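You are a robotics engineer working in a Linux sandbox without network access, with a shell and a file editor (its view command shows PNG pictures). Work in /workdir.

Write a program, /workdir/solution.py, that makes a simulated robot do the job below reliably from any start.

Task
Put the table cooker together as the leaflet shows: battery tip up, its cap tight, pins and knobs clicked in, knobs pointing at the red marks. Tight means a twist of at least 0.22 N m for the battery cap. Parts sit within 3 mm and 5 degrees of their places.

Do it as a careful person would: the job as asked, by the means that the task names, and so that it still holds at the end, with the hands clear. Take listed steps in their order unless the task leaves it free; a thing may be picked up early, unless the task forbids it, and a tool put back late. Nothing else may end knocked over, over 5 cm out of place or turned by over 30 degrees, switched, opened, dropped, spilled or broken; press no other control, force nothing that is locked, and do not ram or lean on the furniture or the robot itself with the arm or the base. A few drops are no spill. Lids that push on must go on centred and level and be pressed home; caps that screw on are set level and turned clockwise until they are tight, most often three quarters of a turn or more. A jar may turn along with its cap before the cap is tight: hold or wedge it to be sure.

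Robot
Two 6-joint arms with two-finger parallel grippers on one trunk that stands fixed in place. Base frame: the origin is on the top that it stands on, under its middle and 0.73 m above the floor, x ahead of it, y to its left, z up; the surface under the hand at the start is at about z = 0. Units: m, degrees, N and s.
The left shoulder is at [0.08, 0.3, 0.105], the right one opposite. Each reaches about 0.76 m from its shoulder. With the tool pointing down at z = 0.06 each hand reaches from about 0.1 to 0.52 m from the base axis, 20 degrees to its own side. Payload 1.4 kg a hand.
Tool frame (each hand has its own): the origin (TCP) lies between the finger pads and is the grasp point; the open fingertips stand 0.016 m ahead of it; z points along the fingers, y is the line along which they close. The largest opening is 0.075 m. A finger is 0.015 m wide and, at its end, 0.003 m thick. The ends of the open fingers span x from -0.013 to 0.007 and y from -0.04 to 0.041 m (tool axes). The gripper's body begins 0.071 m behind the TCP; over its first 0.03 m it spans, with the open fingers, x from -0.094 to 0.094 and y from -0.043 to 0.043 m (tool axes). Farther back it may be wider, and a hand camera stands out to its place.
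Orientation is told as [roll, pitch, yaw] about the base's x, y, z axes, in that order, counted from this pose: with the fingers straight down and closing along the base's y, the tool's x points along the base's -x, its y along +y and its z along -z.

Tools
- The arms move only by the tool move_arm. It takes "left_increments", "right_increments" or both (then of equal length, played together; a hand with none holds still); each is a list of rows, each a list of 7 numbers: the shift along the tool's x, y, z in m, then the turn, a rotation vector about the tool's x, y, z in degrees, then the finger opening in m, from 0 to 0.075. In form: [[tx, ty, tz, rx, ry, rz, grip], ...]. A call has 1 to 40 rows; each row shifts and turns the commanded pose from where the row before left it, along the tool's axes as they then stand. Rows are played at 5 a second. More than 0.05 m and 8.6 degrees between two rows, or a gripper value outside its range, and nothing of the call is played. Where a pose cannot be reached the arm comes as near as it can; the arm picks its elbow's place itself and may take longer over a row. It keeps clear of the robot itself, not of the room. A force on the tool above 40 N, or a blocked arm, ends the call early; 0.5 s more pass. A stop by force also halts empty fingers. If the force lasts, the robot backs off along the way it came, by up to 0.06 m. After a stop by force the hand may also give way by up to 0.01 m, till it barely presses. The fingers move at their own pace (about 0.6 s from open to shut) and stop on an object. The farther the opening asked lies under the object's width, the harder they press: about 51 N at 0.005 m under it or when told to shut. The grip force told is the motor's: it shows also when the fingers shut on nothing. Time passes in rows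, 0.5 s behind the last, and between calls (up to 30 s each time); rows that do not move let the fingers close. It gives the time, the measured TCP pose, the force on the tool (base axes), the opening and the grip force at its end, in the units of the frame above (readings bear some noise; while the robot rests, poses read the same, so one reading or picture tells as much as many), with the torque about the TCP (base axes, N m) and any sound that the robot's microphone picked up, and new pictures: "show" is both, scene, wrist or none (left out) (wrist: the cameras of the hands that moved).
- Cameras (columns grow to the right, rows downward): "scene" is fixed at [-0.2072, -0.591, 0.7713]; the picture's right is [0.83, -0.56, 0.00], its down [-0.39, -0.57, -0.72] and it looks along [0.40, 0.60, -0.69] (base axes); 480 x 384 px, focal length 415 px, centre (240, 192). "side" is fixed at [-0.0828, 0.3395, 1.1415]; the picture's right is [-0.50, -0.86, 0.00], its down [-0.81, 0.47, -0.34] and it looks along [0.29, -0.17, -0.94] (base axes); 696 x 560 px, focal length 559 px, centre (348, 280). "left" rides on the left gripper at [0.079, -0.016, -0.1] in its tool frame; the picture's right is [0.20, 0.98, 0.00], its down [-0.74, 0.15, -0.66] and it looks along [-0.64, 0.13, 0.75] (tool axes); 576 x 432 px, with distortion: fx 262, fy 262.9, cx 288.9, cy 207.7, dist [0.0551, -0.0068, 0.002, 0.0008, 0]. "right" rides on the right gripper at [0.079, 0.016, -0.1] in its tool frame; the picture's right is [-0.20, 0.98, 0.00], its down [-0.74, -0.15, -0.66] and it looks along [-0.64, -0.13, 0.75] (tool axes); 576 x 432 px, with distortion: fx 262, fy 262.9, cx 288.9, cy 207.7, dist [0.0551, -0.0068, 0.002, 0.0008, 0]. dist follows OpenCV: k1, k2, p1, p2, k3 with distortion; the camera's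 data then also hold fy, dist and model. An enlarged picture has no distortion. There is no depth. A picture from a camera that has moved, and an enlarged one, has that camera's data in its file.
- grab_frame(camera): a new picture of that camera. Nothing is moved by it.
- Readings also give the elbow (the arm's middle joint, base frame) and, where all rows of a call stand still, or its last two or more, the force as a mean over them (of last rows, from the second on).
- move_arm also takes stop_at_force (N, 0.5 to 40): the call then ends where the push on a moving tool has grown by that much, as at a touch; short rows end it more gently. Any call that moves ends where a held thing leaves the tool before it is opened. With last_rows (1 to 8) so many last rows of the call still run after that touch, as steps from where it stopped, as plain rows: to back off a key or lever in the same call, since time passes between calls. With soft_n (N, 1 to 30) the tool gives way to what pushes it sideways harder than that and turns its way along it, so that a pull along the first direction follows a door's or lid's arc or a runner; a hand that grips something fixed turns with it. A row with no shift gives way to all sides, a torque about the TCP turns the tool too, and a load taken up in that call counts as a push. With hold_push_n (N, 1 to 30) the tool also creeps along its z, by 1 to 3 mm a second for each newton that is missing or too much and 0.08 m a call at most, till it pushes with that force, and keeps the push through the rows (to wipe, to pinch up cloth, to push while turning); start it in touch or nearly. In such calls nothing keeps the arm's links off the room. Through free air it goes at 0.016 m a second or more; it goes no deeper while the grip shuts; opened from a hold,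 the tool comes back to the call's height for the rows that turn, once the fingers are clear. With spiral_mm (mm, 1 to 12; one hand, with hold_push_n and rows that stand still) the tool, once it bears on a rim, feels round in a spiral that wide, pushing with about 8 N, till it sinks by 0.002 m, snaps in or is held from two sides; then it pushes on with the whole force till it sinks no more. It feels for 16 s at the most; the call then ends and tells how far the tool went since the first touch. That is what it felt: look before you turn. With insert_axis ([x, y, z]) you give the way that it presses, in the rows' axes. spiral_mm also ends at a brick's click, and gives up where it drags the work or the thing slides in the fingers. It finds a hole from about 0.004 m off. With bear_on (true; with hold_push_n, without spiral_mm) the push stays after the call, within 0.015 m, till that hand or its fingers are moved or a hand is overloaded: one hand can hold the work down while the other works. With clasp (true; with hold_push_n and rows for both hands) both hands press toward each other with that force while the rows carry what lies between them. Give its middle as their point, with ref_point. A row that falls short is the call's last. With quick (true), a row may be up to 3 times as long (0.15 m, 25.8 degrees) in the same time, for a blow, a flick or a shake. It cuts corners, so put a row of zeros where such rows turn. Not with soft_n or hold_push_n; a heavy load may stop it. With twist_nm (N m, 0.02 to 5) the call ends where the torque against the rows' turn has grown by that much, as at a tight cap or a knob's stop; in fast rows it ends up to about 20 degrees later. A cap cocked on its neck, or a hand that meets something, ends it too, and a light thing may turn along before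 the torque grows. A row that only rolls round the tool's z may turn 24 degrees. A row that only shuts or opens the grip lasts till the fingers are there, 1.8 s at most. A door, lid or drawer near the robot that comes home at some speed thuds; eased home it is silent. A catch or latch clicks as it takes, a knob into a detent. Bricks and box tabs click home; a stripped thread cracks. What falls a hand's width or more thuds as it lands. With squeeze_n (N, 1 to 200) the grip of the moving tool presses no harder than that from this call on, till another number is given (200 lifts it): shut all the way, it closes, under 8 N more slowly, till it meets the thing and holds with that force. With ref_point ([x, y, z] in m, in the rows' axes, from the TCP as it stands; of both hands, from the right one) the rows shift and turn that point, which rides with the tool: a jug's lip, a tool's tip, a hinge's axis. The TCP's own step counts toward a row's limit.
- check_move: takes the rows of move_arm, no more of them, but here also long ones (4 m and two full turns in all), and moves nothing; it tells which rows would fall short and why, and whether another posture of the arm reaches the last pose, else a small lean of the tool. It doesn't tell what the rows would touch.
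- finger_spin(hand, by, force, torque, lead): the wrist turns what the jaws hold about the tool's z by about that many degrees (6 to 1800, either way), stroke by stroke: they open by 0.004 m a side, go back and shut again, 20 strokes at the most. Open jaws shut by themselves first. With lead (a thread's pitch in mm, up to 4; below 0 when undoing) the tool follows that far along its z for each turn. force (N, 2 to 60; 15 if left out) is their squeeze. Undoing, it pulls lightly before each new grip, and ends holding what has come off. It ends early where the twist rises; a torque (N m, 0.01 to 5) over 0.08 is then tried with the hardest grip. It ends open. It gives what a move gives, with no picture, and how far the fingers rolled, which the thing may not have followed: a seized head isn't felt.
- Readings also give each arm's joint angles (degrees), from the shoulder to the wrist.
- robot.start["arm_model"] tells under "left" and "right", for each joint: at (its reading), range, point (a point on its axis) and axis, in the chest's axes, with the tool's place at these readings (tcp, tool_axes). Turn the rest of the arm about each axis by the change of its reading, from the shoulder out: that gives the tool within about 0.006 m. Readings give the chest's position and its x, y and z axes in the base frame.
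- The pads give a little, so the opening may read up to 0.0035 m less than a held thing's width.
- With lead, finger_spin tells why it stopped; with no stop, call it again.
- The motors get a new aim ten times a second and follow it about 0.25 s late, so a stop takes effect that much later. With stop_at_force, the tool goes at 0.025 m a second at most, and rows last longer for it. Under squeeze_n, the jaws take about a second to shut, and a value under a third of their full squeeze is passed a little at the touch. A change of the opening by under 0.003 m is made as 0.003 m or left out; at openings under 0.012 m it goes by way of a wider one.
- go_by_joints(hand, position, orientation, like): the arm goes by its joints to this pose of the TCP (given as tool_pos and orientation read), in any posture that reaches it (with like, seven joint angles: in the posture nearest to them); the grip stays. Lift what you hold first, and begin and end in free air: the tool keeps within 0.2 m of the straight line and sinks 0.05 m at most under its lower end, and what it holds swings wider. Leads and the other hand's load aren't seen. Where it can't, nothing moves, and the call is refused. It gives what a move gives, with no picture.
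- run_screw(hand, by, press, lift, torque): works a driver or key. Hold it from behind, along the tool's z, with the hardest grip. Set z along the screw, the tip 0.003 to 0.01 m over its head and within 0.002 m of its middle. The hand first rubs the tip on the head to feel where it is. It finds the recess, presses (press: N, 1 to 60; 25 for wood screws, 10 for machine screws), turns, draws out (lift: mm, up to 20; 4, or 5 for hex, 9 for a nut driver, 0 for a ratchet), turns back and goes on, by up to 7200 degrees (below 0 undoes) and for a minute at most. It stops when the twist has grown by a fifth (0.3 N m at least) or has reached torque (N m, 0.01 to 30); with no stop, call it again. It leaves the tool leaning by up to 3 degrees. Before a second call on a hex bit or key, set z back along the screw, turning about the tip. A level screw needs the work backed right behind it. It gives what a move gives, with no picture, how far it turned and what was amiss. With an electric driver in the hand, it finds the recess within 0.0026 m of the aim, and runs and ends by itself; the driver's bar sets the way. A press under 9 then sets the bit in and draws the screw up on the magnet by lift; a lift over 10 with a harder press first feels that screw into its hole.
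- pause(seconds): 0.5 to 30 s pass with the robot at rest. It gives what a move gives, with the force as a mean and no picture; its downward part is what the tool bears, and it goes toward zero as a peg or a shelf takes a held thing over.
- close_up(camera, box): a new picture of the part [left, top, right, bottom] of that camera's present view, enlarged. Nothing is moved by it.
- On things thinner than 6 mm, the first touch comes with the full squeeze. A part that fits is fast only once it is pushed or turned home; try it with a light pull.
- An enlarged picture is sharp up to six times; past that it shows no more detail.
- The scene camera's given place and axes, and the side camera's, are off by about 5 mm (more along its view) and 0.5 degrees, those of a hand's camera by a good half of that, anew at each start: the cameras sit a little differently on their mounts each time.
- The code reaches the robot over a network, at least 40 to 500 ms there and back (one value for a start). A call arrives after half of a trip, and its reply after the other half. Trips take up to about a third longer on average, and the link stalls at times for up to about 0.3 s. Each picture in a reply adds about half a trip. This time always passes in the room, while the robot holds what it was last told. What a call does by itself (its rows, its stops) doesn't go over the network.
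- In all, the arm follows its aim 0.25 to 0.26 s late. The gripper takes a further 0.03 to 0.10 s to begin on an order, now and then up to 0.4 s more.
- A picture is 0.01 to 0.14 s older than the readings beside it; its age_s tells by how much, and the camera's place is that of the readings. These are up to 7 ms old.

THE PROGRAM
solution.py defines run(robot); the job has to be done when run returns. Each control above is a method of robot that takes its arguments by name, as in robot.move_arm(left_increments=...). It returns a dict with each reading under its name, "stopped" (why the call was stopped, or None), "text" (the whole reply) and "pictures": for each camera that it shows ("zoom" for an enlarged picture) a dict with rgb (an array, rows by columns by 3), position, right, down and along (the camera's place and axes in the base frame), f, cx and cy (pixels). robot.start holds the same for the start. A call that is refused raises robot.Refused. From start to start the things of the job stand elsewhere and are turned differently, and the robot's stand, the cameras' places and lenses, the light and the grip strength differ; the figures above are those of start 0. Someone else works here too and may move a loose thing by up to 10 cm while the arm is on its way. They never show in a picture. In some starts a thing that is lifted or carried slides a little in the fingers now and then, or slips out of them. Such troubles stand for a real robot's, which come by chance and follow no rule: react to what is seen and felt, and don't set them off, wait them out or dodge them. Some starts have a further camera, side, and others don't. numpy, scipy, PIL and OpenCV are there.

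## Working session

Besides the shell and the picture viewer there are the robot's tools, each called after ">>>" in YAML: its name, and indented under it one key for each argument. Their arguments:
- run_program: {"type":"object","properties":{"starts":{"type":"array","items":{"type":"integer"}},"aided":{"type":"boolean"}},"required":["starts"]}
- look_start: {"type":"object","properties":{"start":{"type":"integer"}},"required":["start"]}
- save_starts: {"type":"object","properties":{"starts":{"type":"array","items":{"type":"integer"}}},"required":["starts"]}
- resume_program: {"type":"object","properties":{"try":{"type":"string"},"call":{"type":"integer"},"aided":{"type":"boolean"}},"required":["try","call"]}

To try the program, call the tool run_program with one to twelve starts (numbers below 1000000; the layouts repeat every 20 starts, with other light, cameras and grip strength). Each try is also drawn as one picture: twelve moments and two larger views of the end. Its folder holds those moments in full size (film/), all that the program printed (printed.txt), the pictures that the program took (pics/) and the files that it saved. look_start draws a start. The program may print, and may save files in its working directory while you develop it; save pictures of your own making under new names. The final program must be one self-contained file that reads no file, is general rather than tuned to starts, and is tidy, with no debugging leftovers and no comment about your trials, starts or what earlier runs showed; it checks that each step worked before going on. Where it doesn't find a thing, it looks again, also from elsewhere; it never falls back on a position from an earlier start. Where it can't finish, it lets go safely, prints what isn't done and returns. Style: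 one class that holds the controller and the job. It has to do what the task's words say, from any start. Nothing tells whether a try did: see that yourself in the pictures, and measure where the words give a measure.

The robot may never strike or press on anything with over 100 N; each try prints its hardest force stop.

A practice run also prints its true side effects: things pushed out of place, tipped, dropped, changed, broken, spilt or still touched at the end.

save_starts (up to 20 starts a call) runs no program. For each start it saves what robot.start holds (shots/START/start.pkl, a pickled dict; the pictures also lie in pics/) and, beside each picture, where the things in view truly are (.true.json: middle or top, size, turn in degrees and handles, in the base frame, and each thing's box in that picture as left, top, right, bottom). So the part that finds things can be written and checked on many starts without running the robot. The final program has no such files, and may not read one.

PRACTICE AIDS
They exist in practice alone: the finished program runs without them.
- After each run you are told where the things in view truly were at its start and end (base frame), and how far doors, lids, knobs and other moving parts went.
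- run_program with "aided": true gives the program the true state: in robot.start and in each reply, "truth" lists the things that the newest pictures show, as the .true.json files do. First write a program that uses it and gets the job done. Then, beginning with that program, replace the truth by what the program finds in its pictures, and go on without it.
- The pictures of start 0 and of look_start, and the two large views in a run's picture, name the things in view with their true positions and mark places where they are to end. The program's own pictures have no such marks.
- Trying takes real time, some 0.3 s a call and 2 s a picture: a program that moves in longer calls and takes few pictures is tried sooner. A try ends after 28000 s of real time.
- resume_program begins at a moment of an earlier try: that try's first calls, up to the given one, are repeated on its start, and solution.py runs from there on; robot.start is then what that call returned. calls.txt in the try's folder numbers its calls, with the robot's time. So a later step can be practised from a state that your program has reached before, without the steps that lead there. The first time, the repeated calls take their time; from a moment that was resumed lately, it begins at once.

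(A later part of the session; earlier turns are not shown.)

>>> run_program:
  starts: [160,161,162,163,165,167,168,169,170,171,172,173]

```text
start 160: the program ran to its end; ended at 703 s after 343 calls; force stops 0; side effects: none; picture: runs/026_start160/film.png
truly, at the start (base frame, m): table cooker middle [0.268, 0.17, 0.044], turned -87.0 degrees; drip pan middle [0.201, -0.1, 0.009], turned -94.0 degrees; burner head middle [-0.035, 0.418, 0.01], turned 75.0 degrees; inner flame crown middle [0.168, -0.331, 0.011], turned -174.0 degrees; brass flame ring middle [0.281, 0.522, 0.006], turned 103.0 degrees; flame ring cover middle [0.459, 0.523, 0.006], turned 173.0 degrees; crown cover middle [-0.067, -0.226, 0.007], turned 153.0 degrees; wind guard middle [0.411, -0.06, 0.011], turned -89.0 degrees; pot rest middle [0.378, 0.418, 0.032], turned -82.0 degrees; pot rest middle [0.341, 0.413, 0.032], turned -82.0 degrees; pot rest middle [0.303, 0.407, 0.032], turned -82.0 degrees; pot rest middle [0.265, 0.402, 0.032], turned -82.0 degrees; battery middle [0.405, -0.284, 0.031], turned -100.0 degrees; knob collar middle [0.261, -0.238, 0.004], turned -21.0 degrees; knob collar middle [0.461, -0.214, 0.004], turned -124.0 degrees; spark plug middle [0.102, 0.552, 0.006], turned -106.0 degrees
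truly, at the end (base frame, m): table cooker middle [0.268, 0.17, 0.044], turned -87.0 degrees; drip pan middle [0.201, -0.1, 0.009], turned -94.0 degrees; burner head middle [0.254, 0.211, 0.071], turned 48.0 degrees; inner flame crown middle [0.254, 0.211, 0.088], turned 52.0 degrees; brass flame ring middle [0.281, 0.522, 0.006], turned 103.0 degrees; flame ring cover middle [0.459, 0.523, 0.006], turned 173.0 degrees; crown cover middle [0.254, 0.211, 0.1], turned -83.0 degrees; wind guard middle [0.411, -0.06, 0.011], turned -89.0 degrees; pot rest middle [0.378, 0.418, 0.032], turned -82.0 degrees; pot rest middle [0.341, 0.413, 0.032], turned -82.0 degrees; pot rest middle [0.303, 0.407, 0.032], turned -82.0 degrees; pot rest middle [0.265, 0.402, 0.032], turned -82.0 degrees; battery middle [0.405, -0.284, 0.031], turned -100.0 degrees; knob collar middle [0.261, -0.238, 0.004], turned -21.0 degrees; knob collar middle [0.461, -0.214, 0.004], turned -124.0 degrees; spark plug middle [0.102, 0.552, 0.006], turned -106.0 degrees
not done: [] real 1369

start 161: the program ran to its end; ended at 1058 s after 474 calls; force stops 0; side effects: none; picture: runs/026_start161/film.png
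truly, at the start (base frame, m): table cooker middle [0.266, 0.21, 0.044], turned -92.0 degrees; drip pan middle [0.164, -0.033, 0.009], turned -86.0 degrees; burner head middle [0.241, 0.495, 0.01], turned -163.0 degrees; inner flame crown middle [0.389, -0.142, 0.011], turned 165.0 degrees; brass flame ring middle [0.185, 0.61, 0.006], turned -105.0 degrees; flame ring cover middle [0.342, 0.564, 0.006], turned -47.0 degrees; crown cover middle [0.446, -0.279, 0.007], turned -109.0 degrees; wind guard middle [0.38, -0.034, 0.011], turned -93.0 degrees; pot rest middle [0.333, 0.405, 0.032], turned -90.0 degrees; pot rest middle [0.295, 0.405, 0.032], turned -90.0 degrees; pot rest middle [0.257, 0.405, 0.032], turned -90.0 degrees; pot rest middle [0.219, 0.406, 0.032], turned -90.0 degrees; battery middle [0.493, -0.212, 0.031], turned 4.0 degrees; knob collar middle [-0.014, -0.162, 0.004], turned 131.0 degrees; knob collar middle [0.275, -0.276, 0.004], turned -8.0 degrees; spark plug middle [0.022, 0.543, 0.006], turned -145.0 degrees
truly, at the end (base frame, m): table cooker middle [0.266, 0.21, 0.044], turned -92.0 degrees; drip pan middle [0.164, -0.033, 0.009], turned -86.0 degrees; burner head middle [0.257, 0.253, 0.071], turned -175.0 degrees; inner flame crown middle [0.257, 0.252, 0.088], turned -18.0 degrees; flame ring cover middle [0.342, 0.564, 0.006], turned -47.0 degrees; crown cover middle [0.446, -0.279, 0.007], turned -109.0 degrees; wind guard middle [0.38, -0.034, 0.011], turned -93.0 degrees; pot rest middle [0.333, 0.405, 0.032], turned -90.0 degrees; pot rest middle [0.295, 0.405, 0.032], turned -90.0 degrees; pot rest middle [0.257, 0.405, 0.032], turned -90.0 degrees; pot rest middle [0.219, 0.406, 0.032], turned -90.0 degrees; battery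 middle [0.319, 0.113, 0.045], turned -51.0 degrees; knob collar middle [-0.014, -0.162, 0.004], turned 131.0 degrees; knob collar middle [0.275, -0.276, 0.004], turned -8.0 degrees; spark plug middle [0.02, 0.547, 0.006], turned 121.0 degrees; flame sensor middle [0.006, 0.443, 0.006], turned 24.0 degrees
not done: [] real 2093

start 162: the program ran to its end; ended at 1335 s after 528 calls; force stops 0; side effects: none; picture: runs/026_start162/film.png
truly, at the start (base frame, m): table cooker middle [0.336, 0.315, 0.044], turned -90.0 degrees; drip pan middle [0.153, 0.065, 0.009], turned 91.0 degrees; burner head middle [0.164, 0.585, 0.01], turned -53.0 degrees; inner flame crown middle [0.178, -0.212, 0.011], turned 147.0 degrees; flame ring cover middle [0.433, 0.644, 0.006], turned 99.0 degrees; crown cover middle [0.58, -0.164, 0.007], turned -138.0 degrees; wind guard middle [0.559, 0.062, 0.011], turned 165.0 degrees; pot rest middle [0.464, 0.515, 0.032], turned -90.0 degrees; pot rest middle [0.426, 0.516, 0.032], turned -90.0 degrees; pot rest middle [0.388, 0.516, 0.032], turned -90.0 degrees; pot rest middle [0.35, 0.516, 0.032], turned -90.0 degrees; battery middle [0.474, -0.078, 0.031], turned 123.0 degrees; knob collar middle [0.414, 0.059, 0.004], turned 110.0 degrees; knob collar middle [0.141, -0.128, 0.004], turned 126.0 degrees; flame sensor middle [0.166, 0.68, 0.006], turned -173.0 degrees; battery cap middle [0.291, 0.095, 0.009], turned -13.0 degrees
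truly, at the end (base frame, m): table cooker middle [0.336, 0.315, 0.044], turned -90.0 degrees; drip pan middle [0.153, 0.065, 0.009], turned 91.0 degrees; burner head middle [0.164, 0.585, 0.01], turned -53.0 degrees; inner flame crown middle [0.178, -0.212, 0.011], turned 147.0 degrees; brass flame ring middle [0.302, 0.687, 0.006], turned 112.0 degrees; flame ring cover middle [0.433, 0.644, 0.006], turned 99.0 degrees; crown cover middle [0.58, -0.164, 0.007], turned -138.0 degrees; wind guard middle [0.559, 0.062, 0.011], turned 165.0 degrees; pot rest middle [0.464, 0.515, 0.032], turned -90.0 degrees; pot rest middle [0.426, 0.516, 0.032], turned -90.0 degrees; pot rest middle [0.388, 0.516, 0.032], turned -90.0 degrees; pot rest middle [0.35, 0.516, 0.032], turned -90.0 degrees; battery middle [0.391, 0.219, 0.045], turned -134.0 degrees; knob collar middle [0.414, 0.059, 0.004], turned 110.0 degrees; knob collar middle [0.141, -0.128, 0.004], turned 126.0 degrees; flame sensor middle [0.166, 0.68, 0.006], turned -173.0 degrees
not done: [] real 2493

start 163: the program ran to its end; ended at 1418 s after 603 calls; force stops 0; side effects: ck cap is still touched; picture: runs/026_start163/film.png
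truly, at the start (base frame, m): table cooker middle [0.298, 0.128, 0.044], turned -86.0 degrees; drip pan middle [0.283, -0.125, 0.009], turned -90.0 degrees; burner head middle [0.231, 0.508, 0.01], turned 12.0 degrees; inner flame crown middle [0.495, -0.252, 0.011], turned 33.0 degrees; brass flame ring middle [0.334, 0.463, 0.006], turned -117.0 degrees; flame ring cover middle [0.181, 0.362, 0.006], turned 130.0 degrees; crown cover middle [0.161, -0.277, 0.007], turned 14.0 degrees; wind guard middle [0.492, -0.119, 0.011], turned -94.0 degrees; pot rest middle [0.466, 0.352, 0.032], turned -89.0 degrees; pot rest middle [0.428, 0.351, 0.032], turned -89.0 degrees; pot rest middle [0.39, 0.35, 0.032], turned -89.0 degrees; pot rest middle [0.352, 0.349, 0.032], turned -89.0 degrees; battery middle [0.463, -0.323, 0.031], turned -53.0 degrees; knob collar middle [0.151, -0.065, 0.004], turned 161.0 degrees; knob collar middle [0.055, -0.149, 0.004], turned -41.0 degrees; spark plug middle [0.562, 0.518, 0.006], turned -152.0 degrees
truly, at the end (base frame, m): table cooker middle [0.298, 0.128, 0.044], turned -86.0 degrees; drip pan middle [0.283, -0.125, 0.009], turned -90.0 degrees; burner head middle [0.231, 0.508, 0.01], turned 12.0 degrees; inner flame crown middle [0.495, -0.252, 0.011], turned 33.0 degrees; brass flame ring middle [0.334, 0.463, 0.006], turned -117.0 degrees; flame ring cover middle [0.181, 0.362, 0.006], turned 130.0 degrees; crown cover middle [0.161, -0.277, 0.007], turned 14.0 degrees; wind guard middle [0.493, -0.118, 0.011], turned -94.0 degrees; pot rest middle [0.466, 0.352, 0.032], turned -89.0 degrees; pot rest middle [0.428, 0.351, 0.032], turned -89.0 degrees; pot rest middle [0.39, 0.35, 0.032], turned -89.0 degrees;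 pot rest middle [0.352, 0.349, 0.032], turned -89.0 degrees; battery middle [0.359, 0.036, 0.045], turned -14.0 degrees; knob collar middle [0.151, -0.065, 0.004], turned 161.0 degrees; knob collar middle [0.055, -0.149, 0.004], turned -41.0 degrees; spark plug middle [0.562, 0.518, 0.006], turned -152.0 degrees
"/workdir/dev/dev_run.py", line 78, in call
    if time.time()-s.t0>s.limit: raise Quit('real time limit')
                                 ^^^^^^^^^^^^^^^^^^^^^^^^^^^^^
dev_run.Quit: real time limit

not done: [14, 17, 18] real 2701

start 165: the program ran to its end; ended at 1609 s after 660 calls; force stops 0; side effects: none; picture: runs/026_start165/film.png
truly, at the start (base frame, m): table cooker middle [0.376, 0.13, 0.044], turned -93.0 degrees; drip pan middle [0.281, -0.106, 0.009], turned -89.0 degrees; burner head middle [0.165, 0.408, 0.01], turned 95.0 degrees; inner flame crown middle [0.039, -0.112, 0.011], turned 16.0 degrees; brass flame ring middle [0.33, 0.454, 0.006], turned 125.0 degrees; flame ring cover middle [0.453, 0.432, 0.006], turned -112.0 degrees; crown cover middle [0.627, -0.256, 0.007], turned -34.0 degrees; wind guard middle [0.464, -0.141, 0.011], turned 4.0 degrees; pot rest middle [0.453, 0.329, 0.032], turned -90.0 degrees; pot rest middle [0.415, 0.329, 0.032], turned -90.0 degrees; pot rest middle [0.377, 0.329, 0.032], turned -90.0 degrees; pot rest middle [0.339, 0.329, 0.032], turned -90.0 degrees; battery middle [0.568, -0.265, 0.031], turned -9.0 degrees; knob collar middle [0.151, -0.294, 0.004], turned -68.0 degrees; knob collar middle [0.197, 0.027, 0.004], turned 0.0 degrees; spark plug middle [0.452, 0.426, 0.008], turned -59.0 degrees
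truly, at the end (base frame, m): table cooker middle [0.376, 0.13, 0.044], turned -93.0 degrees; drip pan middle [0.367, 0.173, 0.065], turned -75.0 degrees; burner head middle [0.165, 0.408, 0.01], turned 95.0 degrees; inner flame crown middle [0.039, -0.112, 0.011], turned 16.0 degrees; brass flame ring middle [0.33, 0.454, 0.006], turned 125.0 degrees; flame ring cover middle [0.453, 0.432, 0.006], turned -112.0 degrees; crown cover middle [0.627, -0.256, 0.007], turned -34.0 degrees; wind guard middle [0.366, 0.174, 0.069], turned 87.0 degrees; pot rest middle [0.342, 0.19, 0.064], turned 102.0 degrees; pot rest middle [0.4, 0.136, 0.092], turned 133.0 degrees; pot rest middle [0.352, 0.31, 0.023], turned -173.0 degrees; pot rest middle [0.339, 0.329, 0.032], turned -90.0 degrees; battery middle [0.568, -0.265, 0.031], turned -9.0 degrees; knob collar middle [0.151, -0.294, 0.004], turned -68.0 degrees; knob collar middle [0.197, 0.027, 0.004], turned 0.0 degrees; spark plug middle [0.452, 0.426, 0.008], turned -59.0 degrees
the pot rest is nowhere to be seen
"/workdir/dev/dev_run.py", line 78, in call
    if time.time()-s.t0>s.limit: raise Quit('real time limit')
                                 ^^^^^^^^^^^^^^^^^^^^^^^^^^^^^
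dev_run.Quit: real time limit

not done: [9, 11] real 2708

start 167: the program ran to its end; ended at 1503 s after 552 calls; force stops 0; side effects: none; picture: runs/026_start167/film.png
truly, at the start (base frame, m): table cooker middle [0.319, 0.16, 0.044], turned -91.0 degrees; drip pan middle [0.267, -0.079, 0.009], turned -89.0 degrees; burner head middle [0.314, 0.46, 0.01], turned 78.0 degrees; inner flame crown middle [0.129, -0.096, 0.011], turned 148.0 degrees; brass flame ring middle [0.404, 0.442, 0.006], turned -174.0 degrees; flame ring cover middle [0.182, 0.55, 0.006], turned -97.0 degrees; crown cover middle [0.426, -0.192, 0.007], turned 8.0 degrees; wind guard middle [0.542, -0.095, 0.011], turned -79.0 degrees; pot rest middle [0.432, 0.354, 0.032], turned -93.0 degrees; pot rest middle [0.394, 0.356, 0.032], turned -93.0 degrees; pot rest middle [0.356, 0.357, 0.032], turned -93.0 degrees; pot rest middle [0.318, 0.359, 0.032], turned -93.0 degrees; battery middle [0.426, -0.303, 0.031], turned -58.0 degrees; knob collar middle [0.203, -0.234, 0.004], turned -4.0 degrees; knob collar middle [0.274, -0.346, 0.004], turned -14.0 degrees; spark plug middle [0.425, 0.52, 0.006], turned 103.0 degrees
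truly, at the end (base frame, m): table cooker middle [0.319, 0.161, 0.044], turned -91.0 degrees; drip pan middle [0.308, 0.203, 0.065], turned -85.0 degrees; burner head middle [0.314, 0.46, 0.01], turned 78.0 degrees; inner flame crown middle [0.129, -0.096, 0.011], turned 148.0 degrees; brass flame ring middle [0.404, 0.442, 0.006], turned -174.0 degrees; flame ring cover middle [0.182, 0.55, 0.006], turned -97.0 degrees; crown cover middle [0.426, -0.192, 0.007], turned 8.0 degrees; wind guard middle [0.308, 0.204, 0.069], turned -1.0 degrees; pot rest middle [0.34, 0.172, 0.064], turned -73.0 degrees; pot rest middle [0.272, 0.169, 0.092], turned 44.0 degrees; pot rest middle [0.346, 0.24, 0.092], turned -137.0 degrees; battery middle [0.426, -0.303, 0.031], turned -58.0 degrees; knob collar middle [0.203, -0.234, 0.004], turned -4.0 degrees; knob collar middle [0.274, -0.346, 0.004], turned -14.0 degrees; spark plug middle [0.425, 0.52, 0.006], turned 103.0 degrees; flame sensor middle [0.328, 0.518, 0.006], turned -7.0 degrees
"/workdir/dev/dev_run.py", line 78, in call
    if time.time()-s.t0>s.limit: raise Quit('real time limit')
                                 ^^^^^^^^^^^^^^^^^^^^^^^^^^^^^
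dev_run.Quit: real time limit

not done: [11] real 2700

start 168: the program ran to its end; ended at 1116 s after 484 calls; force stops 0; side effects: none; picture: runs/026_start168/film.png
truly, at the start (base frame, m): table cooker middle [0.348, 0.117, 0.044], turned -87.0 degrees; drip pan middle [0.196, -0.142, 0.009], turned -90.0 degrees; burner head middle [0.206, 0.374, 0.01], turned 74.0 degrees; inner flame crown middle [0.482, -0.293, 0.011], turned -118.0 degrees; brass flame ring middle [0.326, 0.468, 0.006], turned -73.0 degrees; flame ring cover middle [0.461, 0.459, 0.006], turned -118.0 degrees; crown cover middle [0.539, -0.254, 0.007], turned -125.0 degrees; wind guard middle [0.554, -0.131, 0.011], turned 11.0 degrees; pot rest middle [0.48, 0.326, 0.032], turned -96.0 degrees; pot rest middle [0.443, 0.33, 0.032], turned -96.0 degrees; pot rest middle [0.405, 0.334, 0.032], turned -96.0 degrees; pot rest middle [0.367, 0.339, 0.032], turned -96.0 degrees; battery middle [0.461, -0.365, 0.031], turned 112.0 degrees; knob collar middle [0.231, -0.322, 0.004], turned -26.0 degrees; knob collar middle [0.369, -0.392, 0.004], turned -153.0 degrees; spark plug middle [0.374, 0.503, 0.006], turned -72.0 degrees
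truly, at the end (base frame, m): table cooker middle [0.347, 0.117, 0.044], turned -87.0 degrees; drip pan middle [0.334, 0.158, 0.065], turned -24.0 degrees; burner head middle [0.206, 0.374, 0.01], turned 74.0 degrees; inner flame crown middle [0.482, -0.293, 0.011], turned -118.0 degrees; brass flame ring middle [0.326, 0.468, 0.006], turned -73.0 degrees; flame ring cover middle [0.461, 0.459, 0.006], turned -118.0 degrees; crown cover middle [0.539, -0.254, 0.007], turned -125.0 degrees; wind guard middle [0.332, 0.158, 0.069], turned 3.0 degrees; pot rest middle [0.476, 0.169, 0.003], turned -87.0 degrees; pot rest middle [0.298, 0.121, 0.092], turned 48.0 degrees; pot rest middle [0.37, 0.124, 0.092], turned 138.0 degrees; pot rest middle [0.367, 0.196, 0.092], turned -132.0 degrees; battery middle [0.461, -0.365, 0.031], turned 112.0 degrees; knob collar middle [0.231, -0.322, 0.004], turned -26.0 degrees; knob collar middle [0.369, -0.392, 0.004], turned -153.0 degrees; spark plug middle [0.374, 0.503, 0.006], turned -72.0 degrees
not done: [] real 2190

start 169: the program ran to its end; ended at 1615 s after 685 calls; force stops 0; side effects: ck head is still touched; picture: runs/026_start169/film.png
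truly, at the start (base frame, m): table cooker middle [0.314, 0.135, 0.044], turned -92.0 degrees; drip pan middle [0.246, -0.122, 0.009], turned 172.0 degrees; burner head middle [0.175, 0.35, 0.01], turned 33.0 degrees; inner flame crown middle [0.083, -0.166, 0.011], turned 103.0 degrees; brass flame ring middle [0.353, 0.494, 0.006], turned 179.0 degrees; flame ring cover middle [0.494, 0.497, 0.006], turned -171.0 degrees; wind guard middle [0.546, -0.138, 0.011], turned 164.0 degrees; pot rest middle [0.462, 0.379, 0.032], turned -82.0 degrees; pot rest middle [0.425, 0.374, 0.032], turned -82.0 degrees; pot rest middle [0.387, 0.369, 0.032], turned -82.0 degrees; pot rest middle [0.349, 0.363, 0.032], turned -82.0 degrees; battery middle [0.345, -0.323, 0.031], turned 69.0 degrees; knob collar middle [0.554, -0.379, 0.004], turned -100.0 degrees; knob collar middle [0.224, -0.377, 0.004], turned -35.0 degrees; spark plug middle [0.482, 0.028, 0.006], turned 75.0 degrees; flame sensor middle [0.426, 0.503, 0.006], turned -43.0 degrees
truly, at the end (base frame, m): table cooker middle [0.314, 0.135, 0.044], turned -92.0 degrees; drip pan middle [0.304, 0.178, 0.065], turned 167.0 degrees; burner head middle [0.175, 0.351, 0.01], turned 33.0 degrees; inner flame crown middle [0.083, -0.166, 0.011], turned 103.0 degrees; brass flame ring middle [0.353, 0.494, 0.006], turned 179.0 degrees; flame ring cover middle [0.494, 0.497, 0.006], turned -171.0 degrees; wind guard middle [0.546, -0.138, 0.011], turned 164.0 degrees; pot rest middle [0.462, 0.379, 0.032], turned -82.0 degrees; pot rest middle [0.425, 0.374, 0.032], turned -82.0 degrees; pot rest middle [0.387, 0.369, 0.032], turned -82.0 degrees; pot rest middle [0.349, 0.363, 0.032], turned -82.0 degrees;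 battery middle [0.345, -0.323, 0.031], turned 69.0 degrees; knob collar middle [0.554, -0.379, 0.004], turned -100.0 degrees; knob collar middle [0.224, -0.377, 0.004], turned -35.0 degrees; spark plug middle [0.389, 0.119, 0.062], turned 176.0 degrees; flame sensor middle [0.279, 0.203, 0.081], turned 73.0 degrees
the white pin is nowhere to be seen
"/workdir/dev/dev_run.py", line 78, in call
    if time.time()-s.t0>s.limit: raise Quit('real time limit')
                                 ^^^^^^^^^^^^^^^^^^^^^^^^^^^^^
dev_run.Quit: real time limit

not done: [2, 3] real 2701

start 170: the program ran to its end; ended at 1552 s after 568 calls; force stops 0; side effects: none; picture: runs/026_start170/film.png
truly, at the start (base frame, m): table cooker middle [0.348, 0.128, 0.044], turned -84.0 degrees; drip pan middle [0.283, -0.125, 0.009], turned -90.0 degrees; burner head middle [0.288, 0.438, 0.01], turned -180.0 degrees; inner flame crown middle [0.641, -0.186, 0.011], turned -132.0 degrees; brass flame ring middle [0.386, 0.473, 0.006], turned -91.0 degrees; flame ring cover middle [0.526, 0.493, 0.006], turned 71.0 degrees; crown cover middle [0.504, -0.255, 0.007], turned -71.0 degrees; wind guard middle [0.473, -0.125, 0.011], turned -104.0 degrees; pot rest middle [0.453, 0.329, 0.032], turned -90.0 degrees; pot rest middle [0.415, 0.329, 0.032], turned -90.0 degrees; pot rest middle [0.377, 0.329, 0.032], turned -90.0 degrees; pot rest middle [0.339, 0.329, 0.032], turned -90.0 degrees; battery middle [0.246, -0.37, 0.031], turned 2.0 degrees; knob collar middle [0.117, -0.057, 0.004], turned -26.0 degrees; knob collar middle [0.62, -0.258, 0.004], turned -171.0 degrees; spark plug middle [0.286, 0.524, 0.006], turned 120.0 degrees
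truly, at the end (base frame, m): table cooker middle [0.348, 0.128, 0.044], turned -84.0 degrees; drip pan middle [0.333, 0.17, 0.065], turned -83.0 degrees; burner head middle [0.322, 0.428, 0.01], turned -110.0 degrees; inner flame crown middle [0.641, -0.186, 0.011], turned -132.0 degrees; brass flame ring middle [0.386, 0.473, 0.006], turned -91.0 degrees; flame ring cover middle [0.526, 0.493, 0.006], turned 71.0 degrees; crown cover middle [0.504, -0.255, 0.007], turned -71.0 degrees; wind guard middle [0.473, -0.125, 0.011], turned -104.0 degrees; pot rest middle [0.455, 0.327, 0.032], turned -89.0 degrees; pot rest middle [0.417, 0.327, 0.032], turned -89.0 degrees; pot rest middle [0.379, 0.326, 0.032], turned -89.0 degrees; pot rest middle [0.341, 0.325, 0.032], turned -89.0 degrees; battery middle [0.246, -0.37, 0.031], turned 2.0 degrees; knob collar middle [0.117, -0.057, 0.004], turned -26.0 degrees; knob collar middle [0.62, -0.258, 0.004], turned -171.0 degrees; spark plug middle [0.31, 0.14, 0.08], turned 144.0 degrees
"/workdir/dev/dev_run.py", line 78, in call
    if time.time()-s.t0>s.limit: raise Quit('real time limit')
                                 ^^^^^^^^^^^^^^^^^^^^^^^^^^^^^
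dev_run.Quit: real time limit

not done: [3] real 2702

start 171: the program ran to its end; ended at 866 s after 421 calls; force stops 0; side effects: none; picture: runs/026_start171/film.png
truly, at the start (base frame, m): table cooker middle [0.329, 0.13, 0.044], turned -85.0 degrees; drip pan middle [0.251, -0.131, 0.009], turned -91.0 degrees; burner head middle [0.294, 0.486, 0.01], turned 173.0 degrees; inner flame crown middle [0.299, -0.405, 0.011], turned 111.0 degrees; brass flame ring middle [0.378, 0.512, 0.006], turned -93.0 degrees; flame ring cover middle [0.388, 0.414, 0.006], turned 122.0 degrees; crown cover middle [0.461, -0.273, 0.007], turned 44.0 degrees; wind guard middle [0.503, -0.134, 0.011], turned 77.0 degrees; pot rest middle [0.453, 0.329, 0.032], turned -90.0 degrees; pot rest middle [0.415, 0.329, 0.032], turned -90.0 degrees; pot rest middle [0.377, 0.329, 0.032], turned -90.0 degrees; pot rest middle [0.339, 0.329, 0.032], turned -90.0 degrees; battery middle [0.434, -0.365, 0.031], turned -17.0 degrees; knob collar middle [0.115, -0.176, 0.004], turned -28.0 degrees; knob collar middle [0.276, -0.322, 0.004], turned 163.0 degrees; spark plug middle [0.496, 0.18, 0.006], turned -150.0 degrees
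truly, at the end (base frame, m): table cooker middle [0.329, 0.13, 0.044], turned -85.0 degrees; drip pan middle [0.251, -0.131, 0.009], turned -91.0 degrees; burner head middle [0.315, 0.171, 0.071], turned -72.0 degrees; inner flame crown middle [0.315, 0.171, 0.088], turned -109.0 degrees; brass flame ring middle [0.315, 0.171, 0.083], turned -135.0 degrees; flame ring cover middle [0.315, 0.172, 0.09], turned 116.0 degrees; crown cover middle [0.315, 0.171, 0.1], turned -171.0 degrees; wind guard middle [0.503, -0.134, 0.011], turned 77.0 degrees; pot rest middle [0.453, 0.329, 0.032], turned -90.0 degrees; pot rest middle [0.415, 0.329, 0.032], turned -90.0 degrees; pot rest middle [0.377, 0.329, 0.032], turned -90.0 degrees; pot rest middle [0.339, 0.329, 0.032], turned -90.0 degrees; battery middle [0.442, -0.366, 0.031], turned -12.0 degrees; knob collar middle [0.115, -0.176, 0.004], turned -28.0 degrees; knob collar middle [0.276, -0.322, 0.004], turned 163.0 degrees; spark plug middle [0.496, 0.18, 0.006], turned -150.0 degrees
not done: [] real 1582

start 172: the program ran to its end; ended at 1570 s after 672 calls; force stops 0; side effects: none; picture: runs/026_start172/film.png
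truly, at the start (base frame, m): table cooker middle [0.288, 0.116, 0.044], turned -90.0 degrees; drip pan middle [0.289, -0.123, 0.009], turned -89.0 degrees; burner head middle [0.33, 0.517, 0.01], turned 168.0 degrees; inner flame crown middle [0.151, -0.206, 0.011], turned 87.0 degrees; brass flame ring middle [0.184, 0.49, 0.006], turned 136.0 degrees; flame ring cover middle [0.38, 0.404, 0.006], turned 180.0 degrees; crown cover middle [0.393, -0.397, 0.007], turned 110.0 degrees; wind guard middle [0.463, -0.125, 0.011], turned -90.0 degrees; pot rest middle [0.485, 0.316, 0.032], turned -90.0 degrees; pot rest middle [0.447, 0.316, 0.032], turned -90.0 degrees; pot rest middle [0.409, 0.316, 0.032], turned -90.0 degrees; pot rest middle [0.371, 0.316, 0.032], turned -90.0 degrees; battery middle [0.584, -0.293, 0.031], turned -142.0 degrees; knob collar middle [0.105, -0.059, 0.004], turned 21.0 degrees; knob collar middle [0.37, -0.251, 0.004], turned -113.0 degrees; spark plug middle [0.222, 0.334, 0.006], turned 35.0 degrees
truly, at the end (base frame, m): table cooker middle [0.288, 0.116, 0.044], turned -90.0 degrees; drip pan middle [0.288, -0.125, 0.009], turned -87.0 degrees; burner head middle [0.33, 0.517, 0.01], turned 168.0 degrees; inner flame crown middle [0.151, -0.206, 0.011], turned 87.0 degrees; brass flame ring middle [0.184, 0.49, 0.006], turned 136.0 degrees; flame ring cover middle [0.38, 0.404, 0.006], turned 180.0 degrees; crown cover middle [0.393, -0.397, 0.007], turned 110.0 degrees; wind guard middle [0.463, -0.125, 0.011], turned -90.0 degrees; pot rest middle [0.485, 0.316, 0.032], turned -90.0 degrees; pot rest middle [0.447, 0.316, 0.032], turned -90.0 degrees; pot rest middle [0.409, 0.316, 0.032], turned -90.0 degrees; pot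 rest middle [0.371, 0.316, 0.032], turned -90.0 degrees; battery middle [0.343, 0.02, 0.045], turned 122.0 degrees; knob collar middle [0.105, -0.059, 0.004], turned 21.0 degrees; knob collar middle [0.272, 0.021, 0.06], turned -71.0 degrees; spark plug middle [0.222, 0.334, 0.006], turned 35.0 degrees
"/workdir/dev/dev_run.py", line 78, in call
    if time.time()-s.t0>s.limit: raise Quit('real time limit')
                                 ^^^^^^^^^^^^^^^^^^^^^^^^^^^^^
dev_run.Quit: real time limit

not done: [14] real 2700

start 173: the program ran to its end; ended at 1307 s after 516 calls; force stops 0; side effects: none; picture: runs/026_start173/film.png
truly, at the start (base frame, m): table cooker middle [0.366, 0.319, 0.044], turned -86.0 degrees; drip pan middle [0.296, 0.076, 0.009], turned -91.0 degrees; burner head middle [0.147, 0.479, 0.01], turned 52.0 degrees; inner flame crown middle [0.277, -0.052, 0.011], turned 115.0 degrees; brass flame ring middle [0.383, 0.651, 0.006], turned 112.0 degrees; flame ring cover middle [0.521, 0.691, 0.006], turned -26.0 degrees; crown cover middle [0.442, -0.068, 0.007], turned -53.0 degrees; wind guard middle [0.514, 0.064, 0.011], turned -99.0 degrees; pot rest middle [0.457, 0.568, 0.032], turned -81.0 degrees; pot rest middle [0.419, 0.563, 0.032], turned -81.0 degrees; pot rest middle [0.382, 0.557, 0.032], turned -81.0 degrees; pot rest middle [0.344, 0.551, 0.032], turned -81.0 degrees; battery middle [0.541, -0.186, 0.031], turned -124.0 degrees; knob collar middle [0.258, -0.177, 0.004], turned -98.0 degrees; knob collar middle [0.349, -0.07, 0.004], turned 70.0 degrees; spark plug middle [0.208, 0.641, 0.006], turned -119.0 degrees
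truly, at the end (base frame, m): table cooker middle [0.366, 0.319, 0.044], turned -86.0 degrees; drip pan middle [0.354, 0.359, 0.065], turned -31.0 degrees; burner head middle [0.353, 0.36, 0.071], turned 65.0 degrees; inner flame crown middle [0.353, 0.36, 0.088], turned 108.0 degrees; brass flame ring middle [0.383, 0.651, 0.006], turned 112.0 degrees; flame ring cover middle [0.521, 0.691, 0.006], turned -26.0 degrees; crown cover middle [0.354, 0.36, 0.1], turned 21.0 degrees; wind guard middle [0.355, 0.359, 0.069], turned -87.0 degrees; pot rest middle [0.457, 0.568, 0.032], turned -81.0 degrees; pot rest middle [0.419, 0.563, 0.032], turned -81.0 degrees; pot rest middle [0.382, 0.557, 0.032], turned -81.0 degrees; pot rest middle [0.344, 0.551, 0.032], turned -81.0 degrees; battery middle [0.541, -0.186, 0.031], turned -124.0 degrees; knob collar middle [0.258, -0.177, 0.004], turned -98.0 degrees; knob collar middle [0.349, -0.07, 0.004], turned 70.0 degrees; flame sensor middle [0.151, 0.667, 0.006], turned 130.0 degrees
not done: [] real 2424
```

```bash
cd /workdir/dev; for s in 160 161 162 163 172; do echo == $s; grep -E "PLAN|match fallen|! advance|CHECKPOINT|Traceback|STOPPED" /workdir/runs/026*start$s/log.txt | sed -E 's/RuntimeError//; s/ cpu [0-9]+$//; s/yaw /y/g; s/tilt /t/g; s/\.[0-9]\b//g' | cut -c1-130 | awk 'NR<48'; done
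```

```text
== 160
 126 CHECKPOINT survey real 400 cpu 44 clock 218 rss 384 at 16:35:48
 126   PLAN burner head  left final=True c0 t10 [-40 418 0 y30 t0] -> [254 212 61 y3 t0]
 161 CHECKPOINT 03 real 553 cpu 50 clock 298 rss 384 at 16:38:21
 161 PLAN topple crown right c8 [529 -134 12 y30 t75]
 168   PLAN hemmed 1 False
 191    match fallen crown v191 merit 0.83 score 0.88 [532 -139 12 y-58 t89]
 191   PLAN crown  right final=False c5 t-42 [532 -139 13 y-55 t89] -> [540 -260 0 y105 t0]
 216   PLAN crown  right final=True c4 t-38 [540 -260 0 y115 t0] -> [254 212 77 y-46 t0]
 221     PLAN hemmed 1 False
 252 CHECKPOINT 05 real 1004 cpu 67 clock 494 rss 384 at 16:45:51
 252 PLAN topple crown cover right c7 [480 -306 11 y90 t75]
 285  match fallen crown cover v285 merit 0.87 score 0.94 [481 -318 2 y-21 t0]
 285 PLAN topple crown cover None
 285   PLAN crown cover  right final=False c0 t-10 [481 -318 0 y98 t0] -> [300 -40 0 y0 t0]
 290     PLAN hemmed 1 False
 310   PLAN crown cover  left final=True c0 t10 [300 -40 0 y0 t0] -> [254 212 93 y-16 t0]
 341 CHECKPOINT 07 real 1366 cpu 89 clock 698 rss 384 at 16:51:53
== 161
 138 CHECKPOINT survey real 453 cpu 49 clock 248 rss 383 at 16:36:45
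 138 PLAN topple battery right c3 [535 -326 16 y-123 t90]
 167    match fallen battery v167 merit 0.79 score 0.84 [539 -324 16 y30 t90]
 167   PLAN battery  right final=False c3 t-42 [539 -324 16 y-154 t90] -> [540 -280 0 y115 t0]
 175    match fallen battery v175 merit 0.28 score 0.50 [458 -232 46 y126 t127]
 179    match fallen battery v179 merit 0.08 score 0.18 [497 -232 18 y106 t91]
 185    match fallen battery v185 merit 0.65 score 0.86 [497 -244 14 y28 t90]
 191    match fallen battery v191 merit 0.76 score 0.79 [498 -244 15 y28 t90]
 191   PLAN battery  right final=False c5 t-54 [498 -244 16 y30 t90] -> [500 -103 2 y-90 t7]
 216   PLAN battery  right final=True c2 t30 [500 -103 2 y69 t7] -> [318 113 13 y28 t0]
 253 CHECKPOINT 13 real 1018 cpu 98 clock 519 rss 383 at 16:46:09
 253   PLAN burner head  left final=True c0 t10 [240 499 0 y-0 t0] -> [256 252 61 y-11 t0]
 287 CHECKPOINT 03 real 1154 cpu 101 clock 584 rss 383 at 16:48:26
 287 PLAN topple crown left c6 [89 585 12 y-150 t75]
 292   PLAN hemmed 1 False
 319  match fallen crown v319 merit 0.62 score 0.70 [86 588 10 y-60 t88]
 323  match fallen crown v323 merit 0.71 score 0.75 [88 585 15 y-61 t90]
 323 PLAN topple crown left c21 [98 582 24 y-45 t165]
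 328   PLAN hemmed 1 False
 353    match fallen crown v353 merit 0.83 score 0.87 [99 579 26 y-6 t178]
 353   PLAN crown  left final=False c28 t138 [99 579 22 y13 t178] -> [500 -169 13 y-0 t90]
 358     PLAN hemmed 1 False
 368    PLAN held final=False c23 [417 590 20 y-145 t115]
 384    match fallen crown v384 merit 0.82 score 0.86 [419 578 18 y-14 t89]
 384   PLAN crown  left final=False c22 t114 [419 578 12 y48 t89] -> [89 537 13 y15 t90]
 411    match fallen crown v411 merit 0.59 score 0.71 [85 540 12 y-71 t89]
 415    match fallen crown v415 merit 0.73 score 0.83 [84 537 14 y-64 t89]
 415   PLAN crown  left final=False c6 t54 [84 537 13 y103 t89] -> [417 598 2 y30 t12]
 442    match fallen crown v442 merit 0.78 score 0.84 [419 600 6 y14 t1]
 442   PLAN crown  left final=True c2 t20 [419 600 0 y94 t0] -> [256 252 77 y-51 t0]
 472 CHECKPOINT 05 real 2089 cpu 211 clock 1053 rss 383 at 17:04:01
== 162
 150 CHECKPOINT survey real 531 cpu 56 clock 312 rss 371 at 16:38:16
 150 PLAN topple black knob right c5 [329 -169 15 y45 t90]
 177    match fallen black knob v177 merit 0.40 score 0.58 [336 -162 7 y91 t107]
 181    match fallen black knob v181 merit 0.32 score 0.53 [313 -158 28 y81 t150]
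 187    match fallen black knob v187 merit 0.57 score 0.79 [334 -162 10 y44 t90]
 192    match fallen black knob v192 merit 0.48 score 0.72 [331 -163 8 y38 t92]
 193    match fallen black knob v193 merit 0.15 score 0.72 [453 -267 62 y-127 t174]
 199    match fallen black knob v199 merit 0.42 score 0.53 [315 -143 15 y46 t95]
 205    match fallen black knob v205 merit 0.33 score 0.50 [565 -377 35 y-73 t134]
 206    match fallen black knob v206 merit 0.23 score 0.65 [461 -244 49 y-121 t170]
 207    match fallen black knob v207 merit 0.45 score 0.64 [325 -151 18 y-140 t158]
 213    match fallen black knob v213 merit 0.31 score 0.43 [554 -366 54 y-9 t164]
 214    match fallen black knob v214 merit 0.00 score 0.00 [0 0 0 y0 t0]
 219    match fallen black knob v219 merit 0.43 score 0.56 [510 27 18 y-53 t165]
 225    match fallen black knob v225 merit 0.30 score 0.56 [243 -302 10 y159 t95]
 226    match fallen black knob v226 merit 0.55 score 0.74 [330 -163 9 y45 t89]
 226   PLAN black knob  right final=False c5 t-42 [330 -163 15 y45 t89] -> [340 -200 0 y-105 t0]
 249   PLAN black knob  left final=True c4 t30 [340 -200 0 y-105 t0] -> [265 220 64 y-0 t0]
 289 CHECKPOINT 17 real 1320 cpu 190 clock 698 rss 371 at 16:51:24
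 289 PLAN topple battery left c2 [469 -72 16 y-48 t90]
 307  PLAN held final=False c0 [300 -140 0 y180 t0]
 319   PLAN battery  left final=True c1 t20 [300 -140 0 y-80 t0] -> [393 219 13 y39 t0]
 357 CHECKPOINT 13 real 1641 cpu 204 clock 872 rss 371 at 16:56:46
 357 PLAN topple red knob right c5 [213 -48 16 y56 t90]
 385    match fallen red knob v385 merit 0.56 score 0.62 [221 -60 15 y-55 t106]
 389    match fallen red knob v389 merit 0.00 score 0.00 [0 0 0 y0 t0]
 395    match fallen red knob v395 merit 0.31 score 0.42 [219 -45 17 y149 t59]
 402    match fallen red knob v402 merit 0.33 score 0.40 [217 -58 -3 y107 t21]
 409    match fallen red knob v409 merit 0.00 score 0.00 [0 0 0 y0 t0]
 416    match fallen red knob v416 merit 0.32 score 0.44 [218 -44 12 y136 t54]
 433    match fallen red knob v433 merit 0.00 score 0.00 [0 0 0 y0 t0]
 439    match fallen red knob v439 merit 0.65 score 0.77 [217 -46 11 y28 t90]
 439   PLAN red knob  right final=False c5 t-42 [217 -46 16 y28 t90] -> [420 -180 0 y105 t0]
 462   PLAN red knob  right final=False c1 t20 [420 -180 0 y105 t0] -> [100 -60 0 y-120 t0]
 485   PLAN red knob  left final=True c0 t0 [100 -60 0 y-120 t0] -> [323 220 64 y-0 t0]
 526 CHECKPOINT 18 real 2490 cpu 322 clock 1329 rss 371 at 17:10:54
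== 163
 175 CHECKPOINT survey real 602 cpu 62 clock 357 rss 358 at 16:39:17
 175   PLAN battery  right final=True c1 t20 [464 -326 0 y10 t0] -> [360 37 13 y43 t0]
 185    match fallen battery v185 merit 0.58 score 0.78 [402 -340 -0 y7 t0]
 189    match fallen battery v189 merit 0.60 score 0.79 [403 -339 0 y7 t0]
 189   PLAN battery  right final=True c1 t20 [403 -339 0 y-82 t0] -> [360 37 13 y43 t0]
 203    PLAN dropped it [427 -38 115 y9 t6]
 204  ! advance: ('dropped on purpose')
 213    match fallen battery v213 merit 0.77 score 0.90 [473 -104 17 y-45 t89]
 213   PLAN battery  right final=False c22 t114 [473 -104 16 y133 t89] -> [101 58 16 y135 t90]
 220     PLAN hemmed 1 False
 232    STOPPED stopped in row 6 (right hand): the held thing left the tool; the commanded pose is now the measured one
 232  ! advance: ('the right arm was held up: stopped in row 6 (right hand): the held thing left the tool; the commanded pose is n
 241    match fallen battery v241 merit 0.77 score 0.91 [399 -19 15 y-53 t90]
 241   PLAN battery  left final=False c11 t66 [399 -19 16 y-54 t90] -> [460 107 4 y-90 t14]
 270    match fallen battery v270 merit 0.66 score 0.84 [464 110 -0 y1 t0]
 274    match fallen battery v274 merit 0.68 score 0.85 [466 111 -0 y25 t0]
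 274   PLAN battery  left final=True c1 t20 [466 111 0 y-84 t0] -> [360 37 13 y-76 t0]
 310 CHECKPOINT 13 real 1235 cpu 124 clock 692 rss 358 at 16:49:49
 310   PLAN cap  right final=True c0 t-10 [413 -250 0 y80 t0] -> [360 37 64 y163 t0]
 326    PLAN dropped it [364 32 99 y162 t1]
 327  ! advance: ('dropped on purpose')
 336    match fallen cap v336 merit 0.54 score 0.71 [384 -53 -0 y-5 t2]
 340    match fallen cap v340 merit 0.55 score 0.68 [375 -37 13 y24 t85]
 340   PLAN cap  right final=False c4 t-54 [375 -37 23 y75 t85] -> [439 -357 6 y105 t17]
 350    match fallen cap v350 merit 0.54 score 0.65 [381 -51 -0 y-1 t4]
 354    match fallen cap v354 merit 0.58 score 0.71 [383 -51 -1 y-2 t0]
 354   PLAN cap  left final=True c0 t-10 [383 -51 0 y-152 t0] -> [360 37 64 y73 t0]
 365    match fallen cap v365 merit 0.60 score 0.73 [383 -51 2 y0 t0]
 369    match fallen cap v369 merit 0.57 score 0.74 [383 -51 2 y-0 t1]
 369   PLAN cap  left final=True c0 t10 [383 -51 0 y-60 t0] -> [360 37 64 y-16 t0]
 374     PLAN hemmed 1 False
 416  ! advance: ('the cap does not go in')
 418   PLAN held final=False c0 [280 420 0 y0 t0]
 432   PLAN cap  left final=True c0 t10 [280 420 0 y40 t0] -> [360 37 64 y-86 t0]
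 478  ! advance: ('the cap does not go in')
 480   PLAN held final=False c0 [440 480 0 y0 t0]
 494   PLAN cap  left final=True c0 t0 [440 480 0 y-20 t0] -> [360 37 64 y73 t0]
 543  ! advance: ('the cap does not go in')
 550   PLAN cap  left final=True c1 t-20 [349 47 88 y-156 t3] -> [360 37 64 y-146 t0]
 558    match fallen cap v558 merit 0.62 score 0.66 [331 65 83 y86 t114]
 562    match fallen cap v562 merit 0.63 score 0.65 [330 56 75 y-142 t102]
 562   PLAN cap  left final=False c15 t90 [330 56 75 y-123 t102] -> [120 47 18 y-90 t51]
 570    match fallen cap v570 merit 0.65 score 0.67 [340 55 67 y-46 t28]
 574    match fallen cap v574 merit 0.67 score 0.72 [339 55 68 y12 t29]
 574   PLAN cap  left final=True c2 t0 [339 55 68 y-51 t29] -> [360 37 64 y-136 t0]
 603  ! advance: Quit('real time limit')
 603 Traceback (most recent call last):
== 172
 116 CHECKPOINT survey real 388 cpu 37 clock 240 rss 355 at 16:36:39
 116   PLAN collar  right final=True c1 t10 [372 -252 0 y-0 t0] -> [273 21 56 y39 t0]
 133    PLAN dropped it [393 -65 160 y28 t21]
 134  ! advance: ('dropped on purpose')
 143    match fallen collar v143 merit 0.43 score 0.43 [323 -84 34 y-23 t62]
 147    match fallen collar v147 merit 0.55 score 0.68 [390 -185 -0 y24 t2]
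 153    match fallen collar v153 merit 0.24 score 0.44 [362 -116 29 y-110 t91]
 158   PLAN collar  right final=True c2 t10 [384 -186 0 y10 t0] -> [273 21 56 y109 t0]
 166     PLAN hemmed 2 True
 166   PLAN collar  right final=True c2 t-10 [389 -186 0 y-100 t0] -> [273 21 56 y-50 t0]
 172     PLAN hemmed 2 False
 196 CHECKPOINT 15 real 681 cpu 66 clock 407 rss 355 at 16:41:32
 196   PLAN battery  right final=True c2 t30 [587 -297 0 y30 t0] -> [343 20 13 y79 t0]
 212    PLAN dropped it [579 -176 77 y34 t5]
 213  ! advance: ('dropped on purpose')
 222    match fallen battery v222 merit 0.84 score 0.94 [613 -262 18 y-81 t88]
 222   PLAN battery  right final=False c23 t126 [613 -262 16 y72 t88] -> [120 29 16 y90 t90]
 253    match fallen battery v253 merit 0.77 score 0.83 [121 31 10 y-0 t89]
 253   PLAN battery  left final=False c3 t-42 [121 31 16 y-11 t89] -> [460 100 0 y90 t0]
 257  ! advance: ('the left arm cannot get to the battery')
 257   PLAN battery  left final=False c7 t-54 [121 31 16 y-179 t89] -> [96 81 2 y144 t7]
 259  ! advance: ('the left arm cannot get to the battery')
 259   PLAN battery  left final=False c10 t-42 [121 31 16 y-177 t89] -> [440 20 0 y80 t0]
 261  ! advance: ('the left arm cannot get to the battery')
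 261   PLAN battery  left final=False c12 t-66 [121 31 16 y-1 t89] -> [438 107 4 y84 t14]
 289    match fallen battery v289 merit 0.69 score 0.85 [440 109 -0 y8 t0]
 289   PLAN battery  left final=True c1 t20 [440 109 0 y-81 t0] -> [343 20 13 y-70 t0]
 326 CHECKPOINT 13 real 1273 cpu 122 clock 738 rss 355 at 16:51:24
 326   PLAN black knob  right final=True c0 t-10 [290 -370 0 y70 t0] -> [215 21 64 y-0 t0]
 343    PLAN dropped it [214 12 103 y0 t1]
 344  ! advance: ('dropped on purpose')
 353    match fallen black knob v353 merit 0.14 score 0.44 [220 -33 73 y106 t143]
 357    match fallen black knob v357 merit 0.17 score 0.50 [218 14 104 y-36 t99]
 362   PLAN black knob  right final=True c5 t30 [226 -44 0 y34 t0] -> [215 21 64 y-0 t0]
 369     PLAN hemmed 1 True
 369   PLAN black knob  right final=False c1 t-10 [226 -43 0 y33 t0] -> [400 -240 0 y0 t0]
 374     PLAN hemmed 1 False
 396   PLAN black knob  right final=True c0 t10 [400 -240 0 y0 t0] -> [215 21 64 y-0 t0]
 434 CHECKPOINT 17 real 1779 cpu 180 clock 1010 rss 355 at 16:59:50
 434   PLAN red knob  right final=True c1 t-10 [278 -251 0 y148 t0] -> [273 21 64 y-0 t0]
 449    PLAN dropped it [322 -197 86 y68 t22]
 450  ! advance: ('dropped on purpose')
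 459    match fallen red knob v459 merit 0.70 score 0.83 [337 -278 13 y36 t88]
 459   PLAN red knob  right final=False c8 t66 [337 -278 16 y36 t88] -> [315 -342 6 y147 t25]
 489    match fallen red knob v489 merit 0.76 score 0.85 [325 -339 -2 y145 t1]
 489   PLAN red knob  right final=True c1 t10 [325 -339 0 y145 t0] -> [273 21 64 y-0 t0]
 528 CHECKPOINT 18 real 2188 cpu 216 clock 1235 rss 357 at 17:06:39
```

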